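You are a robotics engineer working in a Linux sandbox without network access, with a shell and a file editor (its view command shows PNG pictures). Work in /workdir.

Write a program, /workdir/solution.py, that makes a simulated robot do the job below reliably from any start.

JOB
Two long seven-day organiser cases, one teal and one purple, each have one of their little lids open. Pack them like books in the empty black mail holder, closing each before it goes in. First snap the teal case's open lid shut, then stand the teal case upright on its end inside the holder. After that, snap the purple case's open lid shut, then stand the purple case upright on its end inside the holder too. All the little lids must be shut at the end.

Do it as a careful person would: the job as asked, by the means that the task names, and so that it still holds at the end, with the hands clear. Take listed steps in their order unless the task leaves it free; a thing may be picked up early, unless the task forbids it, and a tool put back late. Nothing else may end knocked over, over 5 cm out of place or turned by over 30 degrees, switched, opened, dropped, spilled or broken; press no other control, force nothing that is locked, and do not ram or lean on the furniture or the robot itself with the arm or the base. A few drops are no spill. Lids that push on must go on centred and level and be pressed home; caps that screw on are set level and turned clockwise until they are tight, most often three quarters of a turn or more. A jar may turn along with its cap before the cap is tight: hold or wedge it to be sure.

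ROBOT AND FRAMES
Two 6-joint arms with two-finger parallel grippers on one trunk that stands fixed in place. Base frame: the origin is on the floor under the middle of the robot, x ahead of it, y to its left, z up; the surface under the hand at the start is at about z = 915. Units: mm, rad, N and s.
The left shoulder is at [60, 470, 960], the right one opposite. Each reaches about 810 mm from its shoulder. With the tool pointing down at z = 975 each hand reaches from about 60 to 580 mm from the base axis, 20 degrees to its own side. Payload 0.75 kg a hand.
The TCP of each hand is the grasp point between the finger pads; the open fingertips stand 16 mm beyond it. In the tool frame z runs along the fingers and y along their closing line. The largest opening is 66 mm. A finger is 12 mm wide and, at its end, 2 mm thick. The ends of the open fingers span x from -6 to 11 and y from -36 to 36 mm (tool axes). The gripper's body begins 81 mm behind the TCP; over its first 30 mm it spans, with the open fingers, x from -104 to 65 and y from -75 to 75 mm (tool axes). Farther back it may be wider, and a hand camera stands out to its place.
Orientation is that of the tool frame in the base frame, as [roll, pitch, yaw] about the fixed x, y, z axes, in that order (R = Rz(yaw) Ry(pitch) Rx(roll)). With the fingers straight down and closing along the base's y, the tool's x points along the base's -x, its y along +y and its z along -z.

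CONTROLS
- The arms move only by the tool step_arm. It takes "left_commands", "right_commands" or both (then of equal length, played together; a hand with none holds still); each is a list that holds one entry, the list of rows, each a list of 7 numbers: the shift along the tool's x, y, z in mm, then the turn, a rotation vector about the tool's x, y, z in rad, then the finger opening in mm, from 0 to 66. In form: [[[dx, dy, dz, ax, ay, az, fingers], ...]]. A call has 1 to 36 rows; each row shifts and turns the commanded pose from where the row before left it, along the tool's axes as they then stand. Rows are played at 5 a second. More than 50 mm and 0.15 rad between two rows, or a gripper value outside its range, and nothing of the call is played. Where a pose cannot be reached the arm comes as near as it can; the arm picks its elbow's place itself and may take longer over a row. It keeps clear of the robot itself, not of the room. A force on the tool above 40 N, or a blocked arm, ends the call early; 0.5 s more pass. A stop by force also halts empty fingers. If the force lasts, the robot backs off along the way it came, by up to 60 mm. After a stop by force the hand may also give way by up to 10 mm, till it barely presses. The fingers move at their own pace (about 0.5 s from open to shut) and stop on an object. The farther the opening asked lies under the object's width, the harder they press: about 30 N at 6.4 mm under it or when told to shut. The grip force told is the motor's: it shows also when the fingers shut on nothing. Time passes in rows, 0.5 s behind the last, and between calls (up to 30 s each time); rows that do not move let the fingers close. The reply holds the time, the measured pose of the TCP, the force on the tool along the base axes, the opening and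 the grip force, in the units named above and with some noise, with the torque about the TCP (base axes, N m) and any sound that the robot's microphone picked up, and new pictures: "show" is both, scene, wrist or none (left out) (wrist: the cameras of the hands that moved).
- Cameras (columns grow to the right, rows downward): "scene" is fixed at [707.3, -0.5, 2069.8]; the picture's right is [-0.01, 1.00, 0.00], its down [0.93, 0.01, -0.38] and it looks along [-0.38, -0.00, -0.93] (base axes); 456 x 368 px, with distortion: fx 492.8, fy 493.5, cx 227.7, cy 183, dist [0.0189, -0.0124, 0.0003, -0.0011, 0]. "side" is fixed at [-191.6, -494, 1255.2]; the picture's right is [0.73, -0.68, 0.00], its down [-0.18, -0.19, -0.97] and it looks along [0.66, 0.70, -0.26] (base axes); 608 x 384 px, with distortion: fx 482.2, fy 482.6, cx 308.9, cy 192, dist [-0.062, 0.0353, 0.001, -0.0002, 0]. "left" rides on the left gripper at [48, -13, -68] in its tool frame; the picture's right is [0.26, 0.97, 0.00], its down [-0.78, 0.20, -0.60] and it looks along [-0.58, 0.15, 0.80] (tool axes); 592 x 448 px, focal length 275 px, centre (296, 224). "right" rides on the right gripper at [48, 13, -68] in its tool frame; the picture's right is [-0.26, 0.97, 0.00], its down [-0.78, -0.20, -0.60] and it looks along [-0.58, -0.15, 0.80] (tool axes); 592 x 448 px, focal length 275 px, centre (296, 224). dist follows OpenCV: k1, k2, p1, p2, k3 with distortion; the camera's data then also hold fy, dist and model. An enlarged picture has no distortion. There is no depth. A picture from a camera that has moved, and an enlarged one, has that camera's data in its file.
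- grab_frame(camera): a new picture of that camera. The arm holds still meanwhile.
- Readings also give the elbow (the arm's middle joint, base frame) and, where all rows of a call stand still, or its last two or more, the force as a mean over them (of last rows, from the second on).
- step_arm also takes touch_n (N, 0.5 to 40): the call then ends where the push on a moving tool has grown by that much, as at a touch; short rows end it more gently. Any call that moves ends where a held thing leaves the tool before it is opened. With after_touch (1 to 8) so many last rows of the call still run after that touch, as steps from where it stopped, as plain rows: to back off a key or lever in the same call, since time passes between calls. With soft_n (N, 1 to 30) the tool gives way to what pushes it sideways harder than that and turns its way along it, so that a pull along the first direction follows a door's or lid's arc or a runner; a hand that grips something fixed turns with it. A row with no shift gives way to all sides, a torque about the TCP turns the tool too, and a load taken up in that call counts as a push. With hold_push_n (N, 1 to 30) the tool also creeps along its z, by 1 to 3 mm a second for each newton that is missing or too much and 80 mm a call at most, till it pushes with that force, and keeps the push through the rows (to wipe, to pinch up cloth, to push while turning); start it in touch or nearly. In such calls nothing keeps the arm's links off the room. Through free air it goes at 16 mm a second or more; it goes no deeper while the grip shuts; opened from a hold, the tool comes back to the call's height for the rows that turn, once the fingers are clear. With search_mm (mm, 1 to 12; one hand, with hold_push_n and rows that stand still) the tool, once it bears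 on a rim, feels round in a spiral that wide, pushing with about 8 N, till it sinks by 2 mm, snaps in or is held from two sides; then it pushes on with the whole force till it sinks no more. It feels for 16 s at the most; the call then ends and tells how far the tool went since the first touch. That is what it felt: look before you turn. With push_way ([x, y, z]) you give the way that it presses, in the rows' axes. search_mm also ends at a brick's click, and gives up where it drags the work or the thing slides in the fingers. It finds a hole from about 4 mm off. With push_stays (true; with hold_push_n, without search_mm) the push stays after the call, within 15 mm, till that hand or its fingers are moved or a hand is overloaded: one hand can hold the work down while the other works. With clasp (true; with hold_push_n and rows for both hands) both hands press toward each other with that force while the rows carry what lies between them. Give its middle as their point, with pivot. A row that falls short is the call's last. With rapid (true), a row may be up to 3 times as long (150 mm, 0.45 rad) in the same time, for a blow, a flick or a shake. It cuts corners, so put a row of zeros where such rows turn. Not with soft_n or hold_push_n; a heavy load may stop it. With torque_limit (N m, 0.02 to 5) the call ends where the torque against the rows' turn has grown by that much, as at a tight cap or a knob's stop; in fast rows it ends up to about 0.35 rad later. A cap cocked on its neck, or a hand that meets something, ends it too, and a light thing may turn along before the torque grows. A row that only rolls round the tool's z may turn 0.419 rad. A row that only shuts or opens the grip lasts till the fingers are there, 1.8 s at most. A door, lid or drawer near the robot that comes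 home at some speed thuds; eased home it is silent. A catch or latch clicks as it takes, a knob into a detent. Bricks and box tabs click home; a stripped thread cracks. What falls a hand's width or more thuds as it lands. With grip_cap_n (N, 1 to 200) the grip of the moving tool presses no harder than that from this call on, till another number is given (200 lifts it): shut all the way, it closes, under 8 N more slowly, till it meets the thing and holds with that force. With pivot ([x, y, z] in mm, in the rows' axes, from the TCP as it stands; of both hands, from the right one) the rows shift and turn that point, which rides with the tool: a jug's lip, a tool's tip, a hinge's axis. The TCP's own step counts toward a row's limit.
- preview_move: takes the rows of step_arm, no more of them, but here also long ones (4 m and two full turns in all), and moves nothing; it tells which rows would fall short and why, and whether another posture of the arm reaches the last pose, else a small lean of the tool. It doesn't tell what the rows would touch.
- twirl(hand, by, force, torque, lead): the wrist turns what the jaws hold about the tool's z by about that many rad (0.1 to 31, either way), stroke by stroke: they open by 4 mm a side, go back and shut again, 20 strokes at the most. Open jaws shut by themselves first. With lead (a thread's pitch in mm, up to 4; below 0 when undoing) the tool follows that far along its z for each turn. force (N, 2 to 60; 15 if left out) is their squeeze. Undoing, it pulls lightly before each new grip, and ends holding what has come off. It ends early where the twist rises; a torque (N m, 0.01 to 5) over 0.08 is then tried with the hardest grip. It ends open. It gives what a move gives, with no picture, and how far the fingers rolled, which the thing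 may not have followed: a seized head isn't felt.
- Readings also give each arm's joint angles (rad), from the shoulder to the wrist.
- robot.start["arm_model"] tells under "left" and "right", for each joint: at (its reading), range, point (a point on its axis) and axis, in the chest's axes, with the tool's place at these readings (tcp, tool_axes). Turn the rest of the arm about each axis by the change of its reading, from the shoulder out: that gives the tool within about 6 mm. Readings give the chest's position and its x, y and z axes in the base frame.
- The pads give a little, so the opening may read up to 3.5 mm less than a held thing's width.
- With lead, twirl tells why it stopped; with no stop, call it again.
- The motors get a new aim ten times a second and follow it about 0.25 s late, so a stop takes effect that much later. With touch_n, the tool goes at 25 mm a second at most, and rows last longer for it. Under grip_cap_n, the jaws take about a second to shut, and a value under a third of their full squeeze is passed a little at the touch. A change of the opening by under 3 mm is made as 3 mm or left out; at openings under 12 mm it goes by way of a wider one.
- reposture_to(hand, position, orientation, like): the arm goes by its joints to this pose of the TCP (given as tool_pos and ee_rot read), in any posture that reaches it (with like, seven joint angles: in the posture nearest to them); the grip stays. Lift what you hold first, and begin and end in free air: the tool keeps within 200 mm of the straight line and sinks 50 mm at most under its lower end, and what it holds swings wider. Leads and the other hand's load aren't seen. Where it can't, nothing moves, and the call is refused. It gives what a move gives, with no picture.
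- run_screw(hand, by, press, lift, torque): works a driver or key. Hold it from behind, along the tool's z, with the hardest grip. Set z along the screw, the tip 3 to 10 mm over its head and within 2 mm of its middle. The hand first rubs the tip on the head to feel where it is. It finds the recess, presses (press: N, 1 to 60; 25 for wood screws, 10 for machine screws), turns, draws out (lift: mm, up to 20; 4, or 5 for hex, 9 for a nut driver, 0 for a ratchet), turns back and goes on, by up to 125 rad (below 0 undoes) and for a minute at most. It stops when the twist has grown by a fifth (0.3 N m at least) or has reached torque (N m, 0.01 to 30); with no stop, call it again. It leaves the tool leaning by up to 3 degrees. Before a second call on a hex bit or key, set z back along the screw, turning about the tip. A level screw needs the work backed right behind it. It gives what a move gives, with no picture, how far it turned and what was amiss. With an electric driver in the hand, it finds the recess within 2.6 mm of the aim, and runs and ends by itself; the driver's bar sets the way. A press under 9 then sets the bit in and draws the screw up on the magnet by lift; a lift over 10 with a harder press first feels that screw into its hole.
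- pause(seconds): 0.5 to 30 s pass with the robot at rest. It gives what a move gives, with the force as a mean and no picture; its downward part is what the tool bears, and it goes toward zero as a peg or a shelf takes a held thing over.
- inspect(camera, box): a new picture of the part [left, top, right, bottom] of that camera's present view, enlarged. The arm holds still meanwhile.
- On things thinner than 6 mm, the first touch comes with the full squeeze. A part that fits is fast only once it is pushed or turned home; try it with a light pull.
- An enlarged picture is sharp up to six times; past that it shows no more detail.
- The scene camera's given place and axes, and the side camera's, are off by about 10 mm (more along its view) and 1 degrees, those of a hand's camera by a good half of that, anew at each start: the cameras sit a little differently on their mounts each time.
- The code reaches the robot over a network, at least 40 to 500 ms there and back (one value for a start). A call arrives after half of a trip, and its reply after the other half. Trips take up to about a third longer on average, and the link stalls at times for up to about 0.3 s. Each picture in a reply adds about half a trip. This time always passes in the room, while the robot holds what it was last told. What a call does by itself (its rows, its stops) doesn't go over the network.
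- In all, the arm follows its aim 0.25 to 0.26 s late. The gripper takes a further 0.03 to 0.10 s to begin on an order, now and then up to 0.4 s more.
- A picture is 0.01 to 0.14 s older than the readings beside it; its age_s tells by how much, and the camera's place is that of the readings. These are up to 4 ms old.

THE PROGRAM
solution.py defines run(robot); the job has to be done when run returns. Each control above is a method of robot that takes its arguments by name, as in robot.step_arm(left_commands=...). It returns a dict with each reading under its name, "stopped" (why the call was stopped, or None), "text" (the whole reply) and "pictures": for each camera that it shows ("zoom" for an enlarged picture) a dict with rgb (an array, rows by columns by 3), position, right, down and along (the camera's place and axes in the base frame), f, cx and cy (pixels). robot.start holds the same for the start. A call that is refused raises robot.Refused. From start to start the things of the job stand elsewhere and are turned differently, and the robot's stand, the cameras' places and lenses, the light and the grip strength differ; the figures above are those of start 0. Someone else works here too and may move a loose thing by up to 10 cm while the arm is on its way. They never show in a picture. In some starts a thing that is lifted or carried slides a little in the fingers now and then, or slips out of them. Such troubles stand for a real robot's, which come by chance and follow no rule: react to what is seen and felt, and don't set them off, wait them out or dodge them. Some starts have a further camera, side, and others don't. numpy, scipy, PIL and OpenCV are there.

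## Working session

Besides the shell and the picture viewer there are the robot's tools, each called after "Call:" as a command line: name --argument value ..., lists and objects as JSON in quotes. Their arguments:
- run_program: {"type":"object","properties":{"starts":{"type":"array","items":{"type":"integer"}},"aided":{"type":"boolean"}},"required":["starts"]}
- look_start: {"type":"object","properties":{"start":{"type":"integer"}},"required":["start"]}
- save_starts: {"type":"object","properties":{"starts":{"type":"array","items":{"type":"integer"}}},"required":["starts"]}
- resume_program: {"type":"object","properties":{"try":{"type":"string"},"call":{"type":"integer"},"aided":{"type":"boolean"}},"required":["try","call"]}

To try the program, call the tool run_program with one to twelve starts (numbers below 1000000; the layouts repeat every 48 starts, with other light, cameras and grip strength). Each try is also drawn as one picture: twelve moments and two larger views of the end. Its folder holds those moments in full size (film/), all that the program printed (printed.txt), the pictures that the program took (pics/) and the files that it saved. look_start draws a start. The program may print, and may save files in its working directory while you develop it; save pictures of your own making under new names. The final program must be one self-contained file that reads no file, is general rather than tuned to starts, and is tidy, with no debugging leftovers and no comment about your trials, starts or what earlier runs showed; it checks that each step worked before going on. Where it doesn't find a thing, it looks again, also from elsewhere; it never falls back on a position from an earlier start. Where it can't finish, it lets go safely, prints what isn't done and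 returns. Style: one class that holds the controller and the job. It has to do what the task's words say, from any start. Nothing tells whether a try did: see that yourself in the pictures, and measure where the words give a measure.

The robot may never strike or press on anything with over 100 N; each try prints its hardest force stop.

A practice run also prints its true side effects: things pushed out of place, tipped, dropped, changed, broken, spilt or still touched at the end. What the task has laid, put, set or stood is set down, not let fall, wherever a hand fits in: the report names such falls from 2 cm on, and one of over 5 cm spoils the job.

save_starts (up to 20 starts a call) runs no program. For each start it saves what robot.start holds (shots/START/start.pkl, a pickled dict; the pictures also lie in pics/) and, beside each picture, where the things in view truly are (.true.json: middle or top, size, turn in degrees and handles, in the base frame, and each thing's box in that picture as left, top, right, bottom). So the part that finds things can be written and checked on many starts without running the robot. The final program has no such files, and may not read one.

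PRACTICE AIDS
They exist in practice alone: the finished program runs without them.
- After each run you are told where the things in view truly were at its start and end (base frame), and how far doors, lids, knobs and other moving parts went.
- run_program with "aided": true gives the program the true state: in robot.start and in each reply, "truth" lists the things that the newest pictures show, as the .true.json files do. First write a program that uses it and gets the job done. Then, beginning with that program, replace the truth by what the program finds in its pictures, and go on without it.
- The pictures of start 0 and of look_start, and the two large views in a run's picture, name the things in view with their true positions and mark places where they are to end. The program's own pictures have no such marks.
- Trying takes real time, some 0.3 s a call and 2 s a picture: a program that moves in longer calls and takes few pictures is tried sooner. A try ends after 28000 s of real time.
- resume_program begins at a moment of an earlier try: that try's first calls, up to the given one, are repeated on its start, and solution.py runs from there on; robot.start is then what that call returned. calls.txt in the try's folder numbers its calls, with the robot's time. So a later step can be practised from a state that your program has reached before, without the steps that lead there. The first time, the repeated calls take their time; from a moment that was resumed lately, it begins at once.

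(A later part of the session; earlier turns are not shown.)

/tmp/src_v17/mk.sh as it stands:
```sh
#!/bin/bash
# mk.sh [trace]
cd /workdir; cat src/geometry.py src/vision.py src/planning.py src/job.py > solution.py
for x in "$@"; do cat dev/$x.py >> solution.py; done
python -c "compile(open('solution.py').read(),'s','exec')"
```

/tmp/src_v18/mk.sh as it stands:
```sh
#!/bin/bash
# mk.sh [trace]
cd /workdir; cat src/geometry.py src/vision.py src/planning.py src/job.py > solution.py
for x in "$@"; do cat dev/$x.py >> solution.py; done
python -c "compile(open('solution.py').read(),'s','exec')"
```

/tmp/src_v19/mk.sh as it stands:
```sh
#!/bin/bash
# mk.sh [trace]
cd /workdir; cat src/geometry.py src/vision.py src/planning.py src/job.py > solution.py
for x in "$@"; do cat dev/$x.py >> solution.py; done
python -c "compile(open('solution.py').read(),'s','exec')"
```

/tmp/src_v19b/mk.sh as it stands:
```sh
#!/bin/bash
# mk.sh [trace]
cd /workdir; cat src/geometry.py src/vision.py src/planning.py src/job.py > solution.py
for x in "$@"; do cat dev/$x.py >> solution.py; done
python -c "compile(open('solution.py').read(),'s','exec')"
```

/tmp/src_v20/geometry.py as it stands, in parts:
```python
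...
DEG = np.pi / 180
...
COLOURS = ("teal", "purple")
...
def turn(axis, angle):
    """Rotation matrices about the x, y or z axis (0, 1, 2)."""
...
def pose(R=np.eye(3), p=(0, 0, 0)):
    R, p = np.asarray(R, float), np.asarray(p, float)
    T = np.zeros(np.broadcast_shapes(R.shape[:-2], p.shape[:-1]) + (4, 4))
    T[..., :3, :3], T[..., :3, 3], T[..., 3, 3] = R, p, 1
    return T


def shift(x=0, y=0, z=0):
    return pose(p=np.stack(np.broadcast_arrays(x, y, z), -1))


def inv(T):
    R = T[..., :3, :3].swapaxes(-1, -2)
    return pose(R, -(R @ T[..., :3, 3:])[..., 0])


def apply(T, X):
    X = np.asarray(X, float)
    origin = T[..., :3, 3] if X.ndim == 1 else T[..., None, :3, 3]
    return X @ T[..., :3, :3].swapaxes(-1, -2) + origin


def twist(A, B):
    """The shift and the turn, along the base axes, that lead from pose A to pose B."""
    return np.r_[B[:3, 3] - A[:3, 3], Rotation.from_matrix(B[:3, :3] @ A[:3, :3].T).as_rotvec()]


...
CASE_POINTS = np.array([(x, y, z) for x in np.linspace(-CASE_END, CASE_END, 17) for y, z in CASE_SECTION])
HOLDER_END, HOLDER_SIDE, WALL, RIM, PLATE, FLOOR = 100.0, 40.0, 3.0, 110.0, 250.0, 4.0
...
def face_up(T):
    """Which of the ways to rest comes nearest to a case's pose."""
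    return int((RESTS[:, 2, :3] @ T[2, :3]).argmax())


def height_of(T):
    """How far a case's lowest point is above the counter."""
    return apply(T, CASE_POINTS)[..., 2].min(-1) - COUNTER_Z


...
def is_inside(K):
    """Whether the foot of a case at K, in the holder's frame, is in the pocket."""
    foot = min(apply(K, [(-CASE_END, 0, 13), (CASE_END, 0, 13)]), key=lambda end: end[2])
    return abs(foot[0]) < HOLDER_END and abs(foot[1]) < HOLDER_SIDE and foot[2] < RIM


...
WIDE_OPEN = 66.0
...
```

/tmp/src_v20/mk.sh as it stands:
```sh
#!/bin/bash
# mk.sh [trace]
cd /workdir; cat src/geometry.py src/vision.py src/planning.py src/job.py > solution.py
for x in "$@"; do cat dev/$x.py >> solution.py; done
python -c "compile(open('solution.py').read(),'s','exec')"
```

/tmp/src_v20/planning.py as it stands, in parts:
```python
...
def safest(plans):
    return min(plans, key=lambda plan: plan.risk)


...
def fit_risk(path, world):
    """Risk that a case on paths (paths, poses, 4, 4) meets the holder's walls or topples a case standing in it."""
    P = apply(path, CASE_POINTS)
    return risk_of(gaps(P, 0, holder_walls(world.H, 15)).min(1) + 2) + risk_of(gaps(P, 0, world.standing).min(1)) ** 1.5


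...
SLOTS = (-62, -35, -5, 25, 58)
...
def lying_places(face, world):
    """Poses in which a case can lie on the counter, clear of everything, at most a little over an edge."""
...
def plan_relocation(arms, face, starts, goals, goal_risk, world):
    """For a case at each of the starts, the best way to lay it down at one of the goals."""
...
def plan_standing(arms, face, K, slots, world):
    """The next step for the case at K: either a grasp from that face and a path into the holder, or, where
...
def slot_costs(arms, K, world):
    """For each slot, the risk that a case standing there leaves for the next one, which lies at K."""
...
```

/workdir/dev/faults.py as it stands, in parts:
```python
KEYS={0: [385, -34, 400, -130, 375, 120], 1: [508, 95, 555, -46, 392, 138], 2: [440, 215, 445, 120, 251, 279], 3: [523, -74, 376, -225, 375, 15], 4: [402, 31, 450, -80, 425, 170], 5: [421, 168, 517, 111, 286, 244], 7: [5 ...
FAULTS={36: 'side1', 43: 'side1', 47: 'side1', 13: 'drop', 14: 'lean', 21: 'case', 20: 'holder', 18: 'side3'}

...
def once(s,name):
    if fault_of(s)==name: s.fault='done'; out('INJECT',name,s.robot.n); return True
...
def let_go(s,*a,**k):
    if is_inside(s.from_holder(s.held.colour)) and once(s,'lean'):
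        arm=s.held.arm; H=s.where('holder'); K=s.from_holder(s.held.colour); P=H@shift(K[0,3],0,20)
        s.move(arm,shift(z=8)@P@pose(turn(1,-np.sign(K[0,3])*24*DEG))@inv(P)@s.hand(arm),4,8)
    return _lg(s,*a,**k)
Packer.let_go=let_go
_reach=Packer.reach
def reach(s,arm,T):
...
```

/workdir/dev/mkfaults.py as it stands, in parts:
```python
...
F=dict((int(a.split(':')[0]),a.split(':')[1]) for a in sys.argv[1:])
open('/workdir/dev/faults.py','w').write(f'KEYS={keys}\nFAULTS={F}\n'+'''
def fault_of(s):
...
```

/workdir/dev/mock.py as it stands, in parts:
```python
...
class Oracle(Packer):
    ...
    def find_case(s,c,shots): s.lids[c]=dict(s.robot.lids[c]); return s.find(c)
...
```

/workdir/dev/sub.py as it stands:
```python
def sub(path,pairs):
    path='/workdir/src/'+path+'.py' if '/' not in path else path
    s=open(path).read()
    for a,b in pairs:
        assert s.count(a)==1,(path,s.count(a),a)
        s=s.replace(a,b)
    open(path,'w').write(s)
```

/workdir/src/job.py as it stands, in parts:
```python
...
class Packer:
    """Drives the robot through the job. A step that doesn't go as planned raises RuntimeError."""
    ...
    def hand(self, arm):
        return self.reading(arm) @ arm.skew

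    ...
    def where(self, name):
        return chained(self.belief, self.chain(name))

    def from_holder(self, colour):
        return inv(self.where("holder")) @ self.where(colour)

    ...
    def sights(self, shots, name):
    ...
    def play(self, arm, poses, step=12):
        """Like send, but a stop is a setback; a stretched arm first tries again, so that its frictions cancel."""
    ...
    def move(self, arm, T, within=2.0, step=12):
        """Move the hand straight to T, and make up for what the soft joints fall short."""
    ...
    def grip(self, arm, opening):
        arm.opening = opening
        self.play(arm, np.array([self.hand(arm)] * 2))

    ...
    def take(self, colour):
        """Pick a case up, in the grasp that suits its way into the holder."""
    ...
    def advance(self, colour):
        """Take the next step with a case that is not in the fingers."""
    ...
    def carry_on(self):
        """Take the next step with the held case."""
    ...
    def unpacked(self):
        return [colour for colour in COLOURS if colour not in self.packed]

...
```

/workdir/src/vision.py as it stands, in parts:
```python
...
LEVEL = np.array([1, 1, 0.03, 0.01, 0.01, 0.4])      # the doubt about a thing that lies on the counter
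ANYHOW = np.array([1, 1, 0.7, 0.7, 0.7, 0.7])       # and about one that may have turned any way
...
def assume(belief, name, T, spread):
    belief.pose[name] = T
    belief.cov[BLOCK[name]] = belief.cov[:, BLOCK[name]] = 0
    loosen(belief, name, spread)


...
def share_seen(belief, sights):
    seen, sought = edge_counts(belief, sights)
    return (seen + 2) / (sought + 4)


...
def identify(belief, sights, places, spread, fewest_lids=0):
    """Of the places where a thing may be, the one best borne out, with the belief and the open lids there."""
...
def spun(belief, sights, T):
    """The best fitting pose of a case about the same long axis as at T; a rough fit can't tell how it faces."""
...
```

```bash
cd /workdir; cat dev/sub.py; python - <<'E'
import sys; sys.path.insert(0,'dev')
from sub import sub
sub('geometry',[("np.cos(12 * DEG)","np.cos(8 * DEG)")])
sub('planning',[
('''    """A case's poses, in the holder's frame, from above the rim down to the standing poses K. It starts
    tilted along the holder by 'tilt', with its foot kept off the end wall, and straightens as it sinks."""
    rim = RIM - FLOOR
    lift = np.array([rim + 32, rim + 18, rim - 5, rim - 35, rim - 65, 15, 0])
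    angle = np.asarray(tilt)[..., None] * np.array([1, 1, 0.85, 0.6, 0.3, 0, 0])
    way = np.sign(tilt)[..., None]
    section = apply(K, CASE_POINTS[:6])[..., 0]
    middle, half = (section.max(-1) + section.min(-1))[..., None] / 2, np.ptp(section, axis=-1)[..., None] / 2
''','''    """A case's poses, in the holder's frame, from above the rim down to the standing poses K. It starts
    tilted along the holder by 'tilt', with its foot kept off the end wall, and straightens as it sinks.
    Its last two poses are so near the front wall that it has no room to topple."""
    rim = RIM - FLOOR
    lift = np.array([rim + 32, rim + 18, rim - 5, rim - 35, rim - 65, 15, 15, 0])
    angle = np.asarray(tilt)[..., None] * np.array([1, 1, 0.85, 0.6, 0.3, 0, 0, 0])
    way = np.sign(tilt)[..., None]
    x, y, _ = np.moveaxis(apply(K, CASE_POINTS[:6]), -1, 0)
    middle, half = (x.max(-1) + x.min(-1))[..., None] / 2, np.ptp(x, axis=-1)[..., None] / 2
    spare = np.maximum(y.min(-1) + HOLDER_SIDE - WALL - 6, 0)[..., None] * (np.arange(8) > 5)
'''),
("shift(middle - way * back, 0, FLOOR + lift)","shift(middle - way * back, -spare, FLOOR + lift)"),
("risk[ok] += fit_risk(path[ok], world)","risk[ok] += fit_risk(path[ok, :-2], world)"),
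('''def onward_risks(''','''def plan_removal(arms, face, K, world):
    """A grasp from that face on the case at K, and a goal for it anywhere on the counter."""
    places = lying_places(face, world)
    places = places[::len(places) // 200 + 1]
    return plan_relocation(arms, face, K[None], places, np.zeros(len(places)), world)[0]


def onward_risks('''),
])
sub('job',[
('''    def grasp(self):
''','''    def unpacked(self):
        return [colour for colour in COLOURS if colour not in self.packed]

    def leaning(self):
        """The cases that are in the holder, but not as they should be."""
        return [colour for colour in self.unpacked() if colour in self.found and is_inside(self.from_holder(colour))]

    def grasp(self):
'''),
('''    def unpacked(self):
        return [colour for colour in COLOURS if colour not in self.packed]

    def go_on(self):
        if self.held:
            self.carry_on()
        elif self.unpacked():
            self.advance(self.unpacked()[0])
''','''    def go_on(self):
        if self.held:
            self.carry_on()
        elif self.leaning():
            self.take(self.leaning()[-1])
        elif self.unpacked():
            self.advance(self.unpacked()[0])
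'''),
('''        """Whether a close look shows a case the other way round, or with other lids open; if so, that is believed."""
        colour, here = sights[0].name, self.prior.pose[sights[0].name]
        best = identify(self.prior, sights, [here, here @ pose(turn(2, np.pi), (0, -8, 0))], 3 * LEVEL)
        turned = best.belief.pose[colour][:3, 0] @ here[:3, 0] < 0
''','''        """Whether a close look shows a case turned otherwise, or with other lids open; if so, that is believed."""
        colour, here = sights[0].name, self.prior.pose[sights[0].name]
        if colour in self.leaning() and share_seen(self.belief, sights) < 0.7:
            best = identify(self.prior, sights, [spun(self.prior, sights, here)], 2 * ANYHOW)
        else:
            best = identify(self.prior, sights, [here, here @ pose(turn(2, np.pi), (0, -8, 0))], 3 * LEVEL)
        turned = np.linalg.norm(twist(here, best.belief.pose[colour])[3:]) > 10 * DEG
'''),
('''            missing = [colour for colour in COLOURS if not self.find_case(colour, shots)]
''','''            missing = [colour for colour in COLOURS if not self.find_case(colour, shots)]
            if missing or self.leaning():      # once more, knowing what the other case hides
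                missing = [colour for colour in COLOURS if not self.find_case(colour, shots)]
'''),
('''        """Pick a case up, in the grasp that suits its way into the holder."""
        world, K = self.world(colour), self.where(colour)
        later = [other for other in self.unpacked() if other != colour]
        if later and self.slots is None:
            self.slots = slot_costs(self.arms, self.where(later[0]), world)
        slots = self.slots if later else dict.fromkeys(SLOTS, 0)
        faces = range(4) if is_inside(self.from_holder(colour)) and not self.lids[colour] else [face_up(K)]
        plan = safest([Record(**vars(plan_standing(self.arms, face, K, slots, world)), face=face) for face in faces])
''','''        """Pick a case up, in the grasp that suits its way into the holder or, if it isn't its turn, out of it."""
        def plan_from(face):
            if colour == first:
                return plan_standing(self.arms, face, K, slots, world)
            return plan_removal(self.arms, face, K, world)

        world, K, (first, *later) = self.world(colour), self.where(colour), self.unpacked()
        if later and self.slots is None:
            self.slots = slot_costs(self.arms, self.where(later[0]), world)
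        slots = self.slots if later else dict.fromkeys(SLOTS, 0)
        faces = range(4) if colour in self.leaning() and not self.lids[colour] else [face_up(K)]
        plan = safest([Record(**vars(plan_from(face)), face=face) for face in faces])
'''),
('''        self.held = None
        assume(self.belief, colour, T, (4, 4, 2, 2, 2, 3))
''','''        self.play(arm, np.array([shift(z=2) @ self.hand(arm)]), 4)      # takes the load off, lest the hand jump
        self.held = None
        assume(self.belief, colour, T, (4, 4, 2, 2, 2, 3))
'''),
("((1, 5), (2, None), (3, 5), (4, None), (5, 3))","((1, 5), (2, None), (3, 5), (4, None), (5, 5), (6, 3))"),
])
E
awk 'length>120' src/*.py; src/mk.sh trace; cat dev/mockall.sh; sed -n 1,60p dev/mock.py
```

```text
def sub(path,pairs):
    path='/workdir/src/'+path+'.py' if '/' not in path else path
    s=open(path).read()
    for a,b in pairs:
        assert s.count(a)==1,(path,s.count(a),a)
        s=s.replace(a,b)
    open(path,'w').write(s)
#!/bin/bash
export OMP_NUM_THREADS=1 OPENBLAS_NUM_THREADS=1; cd /workdir; rm -f /tmp/way_*.pkl
L=$(python -c "import pickle;print(*sorted(pickle.load(open('dev/layouts.pkl','rb'))))"); [ $# -gt 0 ] && L="$@"
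echo $L | tr ' ' '\n' | xargs -P2 -n3 timeout 400 python -W ignore dev/mock.py > /tmp/mock.txt 2>&1; sort -n /tmp/mock.txt | cut -c1-250
# kinematic mock with oracle vision: mock.py [v] layouts...
import sys,os,pickle,time
os.environ['REPLAY']='1'
exec(''.join(open(f'/workdir/src/{f}.py').read() for f in('geometry','vision','planning','job'))+open('/workdir/dev/trace.py').read())
Ls=pickle.load(open('/workdir/dev/layouts.pkl','rb'))
class Mock:
    class Refused(Exception): pass
    def __init__(s,k):
        s.start=pickle.load(open(next(p for p in (f'/workdir/shots/{k+48*j}/start.pkl' for j in range(99)) if os.path.exists(p)),'rb')); s.O=dict(Ls[k]['O']); s.lids={'teal':{3:70*DEG},'purple':{5:70*DEG},'holder':{}}
        s.now={a:b for a,b in s.start.items() if a!='pictures'}; s.held=None; s.room=s.O['holder']; s.low={}; s.n=0; s.truth={}; s.rows=0
        s.T={a:pose(Rotation.from_euler('xyz',s.now[a+'_ee_rot']).as_matrix(),s.now[a+'_tool_pos']) for a in SHOULDER}
    def note(s,k,g):
        if g<s.low.get(k,(8,))[0]: s.low[k]=(round(float(g)),s.n)
    def step_arm(s,left_commands=None,right_commands=None,hold_push_n=None,push_way=None):
        a='left' if left_commands else 'right'; rows=np.array((left_commands or right_commands)[0]); text=''; s.n+=1; r=s.now=dict(s.now); r['stopped']=None; r.pop('heard',0); T0=s.T[a]
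        assert len(rows)<=36 and np.linalg.norm(rows[:,:3],axis=1).max()<=50 and np.linalg.norm(rows[:,3:6],axis=1).max()<=0.15
        r['clock']+=0.2*len(rows)+0.8
        for row in rows:
            T=s.T[a]@pose(Rotation.from_rotvec(row[3:6]).as_matrix(),row[:3]); q=inverse(a,T)
            if np.isnan(q).any() and s.n<2: continue
            if not leeway(q+(0,0,0.3*(q[2]<1),0,0,0))>-0.1: text='out of reach'; break
            s.T[a]=T; r[a+'_joint angles']=np.insert(q,2,0)
            if row[6]<10 and not s.held:
                was=r[a+'_width']; r[a+'_width']=0
                for c in COLOURS:
                    p=apply(inv(s.O[c]),T[:3,3])
                    if abs(p[0])<119 and abs(p[1])<20 and -8<p[2]<34 and was!=0: s.held=(a,c,inv(T)@s.O[c]); r[a+'_width']=49
            elif row[6]>=10:
                r[a+'_width']=row[6]
                if s.held and s.held[0]==a: s.held=None
            if s.held and s.held[0]==a: s.O[s.held[1]]=T@s.held[2]
            P,rad=arm_balls(a,q,r[a+'_width'],np.eye(4)); o='left' if a=='right' else 'right'
            for k,b in dict(holder=holder_solid(s.O['holder']),room=moved(s.room,KEEP_OUT)+ROBOT_STAND,arm=arm_solid(o,np.delete(r[o+'_joint angles'],2))).items():
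                s.note(k,gaps(P,rad,b))
                if s.held and s.held[0]==a and k=='holder' and len(rows)<6 and np.abs(rows[:,:3]).max()>9: s.note('swing',swing_clearances(T[None],s.held[2],Record(holder=b,standing=[]))[0])
                if s.held and s.held[0]==a: s.note('case-'+k,gaps(apply(s.O[s.held[1]],CASE_POINTS),0,holder_walls(s.O['holder']) if k=='holder' else b))
        if hold_push_n and s.held:
            d=shift(z=915+4*bool(abs(s.O[s.held[1]][2,0])>0.7)-apply(s.O[s.held[1]],CASE_POINTS)[:,2].min()); s.T[a]=d@s.T[a]; s.O[s.held[1]]=d@s.O[s.held[1]]; r[a+'_joint angles']=np.insert(inverse(a,s.T[a]),2,0)
        elif hold_push_n:
            c=min(COLOURS,key=lambda c: gaps(T0[None,:3,3],0,case_solid(s.O[c])))
            if hold_push_n>7: r['heard']='click'; s.lids[c]={}
            else: s.O[c]=shift(*(s.T[a]-T0)[:2,3])@s.O[c]
        r[a+'_tool_pos']=s.T[a][:3,3]; r[a+'_ee_rot']=Rotation.from_matrix(s.T[a][:3,:3]).as_euler('xyz'); r['text']=text
        return r
class Oracle(Packer):
    def wide_shots(s,*a): return []
    whole_shots=wide_shots
    def find(s,name):
        s.belief.pose[name]=inv(chained(s.belief,s.chain(name)[:-1]))@s.robot.O[name]; s.found=list(dict.fromkeys(s.found+[name])); return True
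    def find_holder(s,shots): s.find('holder')
    def find_case(s,c,shots): s.lids[c]=dict(s.robot.lids[c]); return s.find(c)
    def waypoints(s,arm,poses): return poses
    def has_moved(s,*a): return False
    def confirm(s,*a): pass
    def realign(s,*a): return False
    def was_mistaken(s,*a): return False
    def is_seen(s,*a): return True
    def still_holds(s,*a): return True
    def look(s,arm=None,*a,**k):
        if not s.held:
```

```bash
cd /workdir; cp /tmp/mock.txt /tmp/mock_v20.txt 2>/dev/null; (time dev/mockall.sh) > /tmp/mockall.out 2>&1; cat /tmp/mockall.out | cut -c1-200
```

```text
Still running in the background as job /tmp/bash_jobs.1000/6c32e63dc2e3 (pid 13254).
```

```bash
cat /tmp/bash_jobs.1000/6c32e63dc2e3/rc 2>/dev/null; wc -l /tmp/mock.txt; pgrep -af mock.py | head; cat /tmp/mockall.out | cut -c1-200
```

```text
0
46 /tmp/mock.txt
0 2 t=188 cpu 18 travel 3 0.2r 1.2r 0.3r 0.6r {'case-holder': (6, 42)} 
1 2 t=268 cpu 30 travel 11 0.0rD 0.7r 10.4rM 7.3r 1.4r 2.5r {'case-holder': (5, 80), 'holder': (4, 91)} 
2 2 t=305 cpu 50 travel 7 0.0lD 0.5l 6.8lM 2.8l 0.6r 4.6rM 3.1r {'case-holder': (6, 158)} 
3 2 t=233 cpu 32 travel 9 0.0rD 0.3r 1.5r 0.1r 0.5r {'case-holder': (6, 115)} 
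4 2 t=181 cpu 17 travel 5 0.7l 2.5r 0.3r 2.0r {'case-holder': (6, 42)} 
5 2 t=323 cpu 59 travel 6 0.0rD 1.6r 6.5r 3.8r 6.3rM 4.6lM 2.9l {'case-holder': (6, 166)} 
6 2 t=194 cpu 23 travel 8 1.7r 1.2r 0.5r 0.9r {'case-holder': (6, 45)} 
7 2 t=220 cpu 20 travel 8 2.4r 4.0rM 1.9r 2.3r 0.7r {'case-holder': (6, 61)} 
8 2 t=386 cpu 52 travel 11 1.3r 12.2lM 10.3rM 7.8r 0.1r 7.9rM 6.2lM 4.5l {'case-holder': (6, 207), 'holder': (5, 206)} 
9 2 t=226 cpu 24 travel 6 0.2r 3.9rM 0.8r 0.4r 0.5r {'case-holder': (6, 67)} 
10 2 t=295 cpu 49 travel 10 0.0lD 1.1l 6.9lM 4.7l 1.8l 1.1r {'swing': (0, 89), 'case-holder': (6, 99), 'holder': (5, 98)} 
11 2 t=281 cpu 61 travel 10 0.2l 6.3lM 4.5l 0.0rD 1.1l 0.9r {'swing': (0, 67), 'case-holder': (6, 77), 'holder': (5, 76)} 
12 2 t=253 cpu 43 travel 15 1.9l 6.8lM 4.5l 0.9l 2.0r {'swing': (0, 70), 'case-holder': (6, 80), 'holder': (5, 79)} 
13 2 t=182 cpu 32 travel 10 0.3r 1.8r 0.3r 0.6r {'case-holder': (6, 43)} 
14 2 t=196 cpu 35 travel 13 1.1r 0.9r -0.0r 0.8r {'case-holder': (6, 46)} 
15 2 t=213 cpu 45 travel 14 0.0rD 0.3r 0.9r -0.0r 1.0r {'case-holder': (6, 60)} 
16 2 t=284 cpu 53 travel 11 0.2l 7.5lM 4.9l 0.6r 7.4rM 6.0r {'swing': (7, 34), 'case-holder': (5, 141), 'holder': (4, 152)} 
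17 2 t=351 cpu 69 travel 14 0.8l 6.1lM 2.3l 3.4l 5.4rM 4.0lM 1.9l {'case-holder': (6, 186)} 
18 2 t=199 cpu 37 travel 10 0.8r 1.0r 0.1r 0.9r {'case-holder': (6, 44)} 
19 2 t=339 cpu 75 travel 15 2.2l 6.3lM 4.5l 0.0rD 0.8l 2.4rM 0.9r {'swing': (0, 69), 'case-holder': (6, 79), 'holder': (5, 78)} 
20 2 t=201 cpu 27 travel 9 1.4r 1.1r 0.1r 1.0r {'case-holder': (6, 51)} 
21 2 t=200 cpu 37 travel 15 1.6r 1.0r -0.0r 0.5r {'case-holder': (6, 52)} 
22 2 t=200 cpu 34 travel 13 0.2r 0.8r 0.4r 0.6r {'room': (6, 5), 'case-holder': (6, 46)} 
23 2 t=323 cpu 59 travel 9 0.0lD 0.6l 6.0lM 2.9l 0.6r 3.2rM 1.8r {'case-holder': (6, 100)} 
24 2 t=332 cpu 61 travel 22 0.0lD 2.9l 8.7lM 5.2rM 2.4r 0.1r 1.7r {'case-holder': (6, 170)} 
25 2 t=191 cpu 39 travel 19 1.6r 1.2r 0.6r 0.8r {'case-holder': (6, 48)} 
26 2 t=365 cpu 67 travel 22 0.6l 4.5lM 2.3l 2.5l 5.4rM 4.0lM 1.9l {'case-holder': (6, 194)} 
27 2 t=261 cpu 50 travel 9 0.0rD 0.8r 0.0rD 9.1r 2.0r 0.8r {'holder': (2, 63), 'case-holder': (6, 80)} ['the teal case has not followed the fingers']
28 2 t=236 cpu 44 travel 8 0.5l 7.4rM 5.6r 0.6r 2.0r {'case-holder': (5, 66), 'holder': (4, 77)} 
29 2 t=182 cpu 24 travel 5 0.1r 1.1r 0.3r 0.9r {'case-holder': (6, 44)} 
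30 2 t=179 cpu 27 travel 6 0.2r 1.0r 0.3r 0.6r {'case-holder': (6, 40)} 
31 2 t=195 cpu 31 travel 10 0.2r 1.0r 0.2r 0.8r {'case-holder': (5, 28)} 
32 2 t=192 cpu 23 travel 9 0.2r 2.5r 0.3r 1.1r {'case-holder': (6, 46)} 
33 2 t=328 cpu 69 travel 9 0.0rD 2.3r 5.1lM 2.9l 0.0rD 1.4r 1.8r {'case-holder': (6, 111)} 
34 2 t=176 cpu 19 travel 7 0.4r 2.5r 0.3r 1.4r {'case-holder': (6, 40)} 
35 2 t=193 cpu 30 travel 12 0.1r 0.7r 1.8r 1.2r {'case-holder': (6, 43)} 
36 2 t=191 cpu 26 travel 8 0.2r 0.8r 0.3r 0.9r {'case-holder': (6, 44)} 
37 2 t=232 cpu 37 travel 6 0.0rD 0.8l 1.0r 0.3r 1.0r {'case-holder': (6, 64)} 
38 2 t=213 cpu 39 travel 10 0.0rD 0.4r 0.8r 0.4r 0.5r {'case-holder': (6, 57)} 
39 2 t=193 cpu 31 travel 11 3.8r 3.2r 0.3r 1.3r {'case-holder': (6, 52)} 
40 2 t=301 cpu 39 travel 11 3.0l 7.2lM 5.0l 1.4l 7.0lM 4.8l {'case-holder': (6, 163), 'swing': (-1, 153), 'holder': (5, 162)} 
41 2 t=194 cpu 23 travel 7 0.2r 0.9r 0.3r 0.8r {'case-holder': (6, 48)} 
43 2 t=190 cpu 20 travel 8 0.3r 1.5r 0.3r 0.9r {'case-holder': (6, 44)} 
44 2 t=199 cpu 20 travel 5 0.1r 0.8r 0.6r 0.6r {'case-holder': (6, 45)} 
45 2 t=236 cpu 27 travel 6 1.1l 7.1rM 5.6r 0.6r 2.0r {'case-holder': (5, 66), 'holder': (4, 77)} 
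47 2 t=181 cpu 24 travel 7 0.2r 1.2r 0.2r 0.9r {'case-holder': (6, 44)} 

real	14m47.828s
user	27m27.378s
sys	1m11.321s
```

```bash
cd /workdir; export OMP_NUM_THREADS=1 OPENBLAS_NUM_THREADS=1; wc -l /tmp/mock_v20.txt; sort -n /tmp/mock_v20.txt | grep -E "^(1|8|10|11|12|16|19|27|28|40|45) " | cut -c1-200; sed -n 60,90p dev/mock.py; timeout 250 python -W ignore dev/mock.py v 28 | grep -A1 plan_standing | cut -c1-220
```

```text
4 /tmp/mock_v20.txt
12 2 t=280 cpu 56 travel 15 1.9l 8.1lM 6.0rM 4.2r 0.8l 3.2r {'case-holder': (4, 142)} 
        if not s.held:
            for n in s.found: s.find(n)
        return {n:[Record(name=n)] for n in s.found}
def read_lids(belief,sights,angles=0): return dict(CUR.lids[sights[0].name])
if __name__=='__main__':
    V='v' in sys.argv; _pt=plan_travel
    def plan_travel(*a):
        t=time.time(); w=_pt(*a); TT.append(time.time()-t)
        if w is None or TT[-1]>1.5: pickle.dump(a,open(f'/tmp/way_{k}_{CUR.n}.pkl','wb'))
        return w
    _print0=_print; _print=lambda *a: None
    for k in [int(a) for a in sys.argv[1:] if a.isdigit()] or sorted(Ls):
        MOST_SETBACKS=1; CUR=Mock(k); t=time.time(); LINES.clear(); TT=[]; p=Oracle(CUR)
        try: p.run()
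        except Exception: out('PRINT '+traceback.format_exc()[-300:])
        if V: _print0('\n'.join(l for l in LINES if 'press' not in l or 'p' in sys.argv))
        risks=[l.split('risk ')[1].split()[0]+l.split()[2][0]+'M'*('goal' in l)+'D'*('stroke' in l and l.count('[')>3) for l in LINES if 'risk' in l]
        _print0(k,len(p.packed),f"t={CUR.now['clock']:.0f} cpu {time.time()-t:.0f} travel {sum(TT):.0f}",' '.join(risks),CUR.low,sorted({l[6:].replace('setback: ','') for l in LINES if l.startswith('PRINT')}) or '',flush=True)
  plan_standing 7s right risk 7.4 pick 0.4 face 0 from (74,-151,178) grasp [99.9 -4.  27.1] z[-0.7  0.  -0.7] x[ 0.7  0.  -0.7] goal (-40,-170,-180)
lay_down  #36 t=73
--
  plan_standing 4s right risk 5.6 pick 0.0 face 0 from (-40,-170,-180) grasp [99. -4. 24.] z[ 0.  0. -1.] x[1. 0. 0.] slot [34.  17.5] facing 50 tilt -15
      q3=0.61@5 m0.16 fH=5@5 cW=5@2
--
  plan_standing 4s right risk 2.0 pick 0.2 face 0 from (25,-250,-180) grasp [99.1 -4.  24.9] z[-0.3  0.  -1. ] x[ 1.   0.  -0.3] slot [-57.2  15.9] facing 70 tilt -15
      q3=0.74@0 m0.29 fH=12@5 cW=6@6
```

```bash
cd /workdir; export OMP_NUM_THREADS=1 OPENBLAS_NUM_THREADS=1; sed 's#/workdir/src/#/tmp/src_v20/#' dev/mock.py > /tmp/mock20.py; echo 1 8 10 16 27 28 40 11 | tr ' ' '\n' | xargs -P2 -n2 timeout 400 python -W ignore /tmp/mock20.py 2>&1 | sort -n | cut -c1-200
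```

```text
1 2 t=264 cpu 39 travel 16 0.0rD 0.7r 10.4rM 7.3r 1.4r 2.5r {'case-holder': (5, 80), 'holder': (4, 89)} 
8 2 t=367 cpu 87 travel 28 1.3r 14.1lM 13.1lM 8.1lM 6.2rM 4.4r 0.1r 2.0r {'case-holder': (5, 144)} 
10 2 t=326 cpu 82 travel 20 0.0lD 1.1l 7.4lM 5.4rM 3.5r 1.8l 2.3r {'case-holder': (6, 163)} 
11 2 t=240 cpu 71 travel 19 0.2l 8.3lM 4.3r 3.3l 2.4r {'case-holder': (5, 68)} 
16 2 t=277 cpu 62 travel 16 0.2l 8.2lM 5.9l 0.6r 7.4rM 6.0r {'swing': (7, 34), 'case-holder': (5, 136), 'holder': (4, 145)} 
27 2 t=256 cpu 46 travel 7 0.0rD 0.8r 0.0rD 9.1r 2.0r 1.0r {'holder': (2, 63)} ['the teal case has not followed the fingers']
28 2 t=229 cpu 40 travel 8 0.5l 7.4rM 5.6r 0.6r 2.0r {'case-holder': (5, 65), 'holder': (4, 74)} 
40 2 t=303 cpu 60 travel 15 3.0l 8.0lM 6.0l 1.4l 6.9lM 4.7r {'case-holder': (2, 155)} 
```

```bash
cd /workdir; export OMP_NUM_THREADS=1 OPENBLAS_NUM_THREADS=1; (timeout 250 python -W ignore dev/mock.py v 12 | grep -A1 plan_standing | cut -c1-220 > /tmp/m21.txt) & timeout 250 python -W ignore /tmp/mock20.py v 12 40 | grep -A1 plan_standing | cut -c1-220 > /tmp/m20.txt; wait; echo v21; grep -v -E "^--|lay_down" /tmp/m21.txt; echo v20; grep -v -E "^--|lay_down" /tmp/m20.txt; grep -h -A1 "plan_standing.*left.*slot" runs/02[01]_*/trace.txt | grep -v -E "^--|face [123]" | cut -c1-200 | head -30
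```

```text
v21
  plan_standing 3s left risk 6.8 pick 0.7 face 0 from (88,-114,-10) grasp [105.  -4.  24.] z[ 0.  0. -1.] x[-1.  0.  0.] goal (200,-50,75)
  plan_standing 3s left risk 4.5 pick 0.3 face 0 from (200,-50,75) grasp [102.8  -4.   23. ] z[-1.   0.  -0.3] x[-0.3  0.   1. ] slot [ 62. -31.] facing -90 tilt 0
      q5=2.06@0 m0.13 fH=5@7 cW=6@6
  plan_standing 4s right risk 2.0 pick 0.3 face 0 from (52,-228,7) grasp [-99.1  -4.   24.9] z[ 0.3  0.  -1. ] x[-1.   0.  -0.3] slot [-21.8   4.2] facing 60 tilt 15
      q3=0.76@5 m0.31 fH=10@5 cW=6@6
v20
  plan_standing 6s left risk 8.1 pick 0.7 face 0 from (88,-114,-10) grasp [70.9 -4.  23.4] z[-0.3  0.  -1. ] x[-1.   0.   0.3] goal (100,-95,15)
  plan_standing 4s right risk 6.0 pick 0.4 face 0 from (100,-95,15) grasp [-99.9  -4.   27.1] z[ 0.7  0.  -0.7] x[-0.7  0.  -0.7] goal (-40,-140,-0)
  plan_standing 3s right risk 4.2 pick 0.1 face 0 from (-40,-140,0) grasp [-99.  -4.  24.] z[ 0.  0. -1.] x[-1.  0.  0.] slot [40.6  3.7] facing 50 tilt 15
      q3=0.65@5 m0.20 fH=13@5 cW=5@5
  plan_standing 4s right risk 3.2 pick 0.3 face 0 from (52,-228,7) grasp [-99.1  -4.   24.9] z[ 0.3  0.  -1. ] x[-1.   0.  -0.3] slot [-51.6   6.2] facing 70 tilt 15
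      q3=0.79@0 m0.34 fS=17@6 cW=4@5
  plan_standing 3s left risk 8.0 pick 0.3 face 0 from (35,-105,10) grasp [99.9 -4.  27.1] z[-0.7  0.  -0.7] x[ 0.7  0.  -0.7] goal (220,-50,75)
  plan_standing 2s left risk 6.0 pick 3.7 face 0 from (220,-50,75) grasp [102.8  -4.   28.8] z[-1.   0.   0.3] x[-0.3  0.  -1. ] slot [54.  12.5] facing 90 tilt 0
      q5=2.08@0 m0.12 fH=12@6 cW=10@2
  plan_standing 5s left risk 6.9 pick 0.5 face 0 from (92,-229,171) grasp [65. -4. 24.] z[ 0.  0. -1.] x[1. 0. 0.] goal (-40,-230,30)
  plan_standing 3s right risk 4.7 pick 0.4 face 0 from (-40,-230,30) grasp [-65.1  -4.   24.9] z[ 0.3  0.  -1. ] x[-1.   0.  -0.3] slot [-46.4   3.7] facing 50 tilt 15
      q3=0.62@5 m0.17 fH=13@4 cW=3@5
      q5=2.03@7 m0.16 fH=11@6 cW=4@4
  plan_standing 2s left risk 6.9 pick 4.5 face 0 from (219,-51,75) grasp [102.8  -4.   28.8] z[-1.   0.   0.3] x[-0.3  0.  -1. ] slot [54.  12.5] facing 90 tilt -15
      q5=2.07@0 m0.13 fH=12@6 own=16@0 cW=10@6
  plan_standing 2s left risk 5.9 pick 1.7 face 0 from (52,0,11) grasp [100.9  -4.   22.9] z[-0.9  0.   0.4] x[0.4 0.  0.9] slot [-66.   12.5] facing 90 tilt -0
      q6=-2.86@0 m0.20 fH=8@6 own=1@0 cW=9@3
      q6=-2.84@0 m0.22 fH=7@6 own=1@0 cW=11@0
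  plan_standing 5s left risk 12.5 pick 8.1 face 0 from (63,-6,12) grasp [100.9  -4.   22.9] z[-0.9  0.   0.4] x[0.4 0.  0.9] slot [-66.   12.5] facing 90 tilt 0
      q6=-2.85@0 m0.21 fH=8@6 own=0@0 cW=9@3
      q5=2.07@0 m0.13 fH=6@6 own=14@0 cW=4@6
      q5=2.07@0 m0.13 fH=10@6 own=14@0 cW=11@3
  plan_standing 5s left risk 18.7 pick 14.3 face 0 from (62,-7,12) grasp [100.9  -4.   22.9] z[-0.9  0.   0.4] x[0.4 0.  0.9] slot [-66.   12.5] facing 90 tilt 0
      q6=-2.84@0 m0.21 fH=8@6 own=0@0 cW=9@5
      q5=2.07@0 m0.13 fH=6@6 own=13@0 cW=4@3
      q6=-2.82@0 m0.23 fH=7@6 own=0@0 cW=11@4
  plan_standing 5s left risk 21.8 pick 17.5 face 0 from (62,-7,12) grasp [100.9  -4.   22.9] z[-0.9  0.   0.4] x[0.4 0.  0.9] slot [-66.   12.5] facing 90 tilt 0
      q6=-2.84@0 m0.21 fH=8@6 own=1@0 cW=9@4
      q5=2.07@0 m0.13 fH=6@6 own=13@0 cW=4@4
      q6=-2.82@0 m0.23 fH=7@6 own=1@0 cW=11@2
  plan_standing 5s left risk 24.2 pick 20.0 face 0 from (62,-7,11) grasp [100.9  -4.   22.9] z[-0.9  0.   0.4] x[0.4 0.  0.9] slot [-66.   12.5] facing 90 tilt 0
      q6=-2.84@0 m0.21 fH=8@6 own=1@0 cW=9@2
      q5=2.07@0 m0.12 fH=6@6 own=13@0 cW=4@5
      q6=-2.82@0 m0.23 fH=7@6 own=1@0 cW=11@4
      q6=-2.84@0 m0.22 fH=12@6 pH=16@6 own=-1@0 cW=9@2
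      q6=-2.86@0 m0.20 fH=12@6 pH=16@6 own=-0@0 cW=9@2
      q6=-2.85@0 m0.20 fH=12@6 pH=16@6 own=-0@0 cW=9@2
      q5=2.13@0 m0.07 fH=6@6 pH=17@6 own=-11@0 cW=4@4
      q6=-2.88@0 m0.17 fH=12@6 pH=16@6 own=-0@0 cW=9@6
  plan_standing 2s left risk 6.6 pick 0.3 face 0 from (202,-49,-105) grasp [-102.8   -4.    23. ] z[ 1.   0.  -0.3] x[0.3 0.  1. ] slot [ 54.  -26.5] facing -90 tilt -0
      q5=2.00@0 m0.20 fH=2@6 own=16@0 cW=10@3
  plan_standing 2s left risk 7.4 pick 0.3 face 0 from (199,-50,-105) grasp [-102.8   -4.    23. ] z[ 1.   0.  -0.3] x[0.3 0.  1. ] slot [ 21.  -26.5] facing -90 tilt -0
```

```bash
cd /workdir; grep -l "INJECT side" runs/*/trace.txt | while read f; do echo == $f; grep -A12 "INJECT side" $f | grep -E "found (teal|purple)|PRINT|turn_up|INJECT|take|shut" | cut -c1-170 | head -6; done; grep -l "^turn_up" runs/*/trace.txt
```

```text
== runs/016_start306/trace.txt
INJECT side3 11
PRINT setback: the right arm fell short
  found teal #39 True (390 -168 915|-0.0 -0.2 1.9) {3: 70}  271/300,80/104  eh(5 -2 1|0.0 0.0 0.4) ep(13 1 0|-0.6 -0.1 -0.3) et(7 -2 0|0.5 -0.2 0.2)
  found purple #39 True (382 -280 915|-0.1 0.1 178.7) {5: 70}  205/250,218/271  eh(5 -2 0|0.0 0.0 0.4) et(6 -2 0|0.5 -0.2 0.1) ep(7 -3 0|-0.8 -0.1 0.2)
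shut_lid teal #39 t=78
```

```bash
cd /workdir; python - <<'E'
import sys; sys.path.insert(0,'dev')
from sub import sub
sub('/workdir/dev/faults.py',[
("FAULTS={36: 'side1', 43: 'side1', 47: 'side1', 13: 'drop', 14: 'lean', 21: 'case', 20: 'holder', 18: 'side3'}",
 "FAULTS={36: 'side1', 47: 'side1', 41: 'side3', 14: 'lean2', 21: 'lean2', 13: 'droppurple', 20: 'droppurple', 22: 'droppurple', 25: 'dropteal'}"),
("and once(s,'lean'):","and (once(s,'lean') or s.held.colour=='purple' and once(s,'lean2')):"),
("_reach=Packer.reach","""_steer=Packer.steer
def steer(s,target,within):
    _steer(s,target,within); arm=s.held.arm
    if height_of(s.where(s.held.colour))>RIM and once(s,'drop'+s.held.colour):
        H=s.where('holder'); K=s.from_holder(s.held.colour); P=H@shift(K[0,3],0,RIM)
        s.move(arm,shift(z=-25)@P@pose(turn(1,-np.sign(K[0,3])*10*DEG))@inv(P)@s.hand(arm),4,8); s.grip(arm,WIDE_OPEN); s.move(arm,s.hand(arm)@shift(z=-50),10); s.grip(arm,0)
Packer.steer=steer
_reach=Packer.reach"""),
])
E
src/mk.sh trace faults
```

```text
(no output)
```

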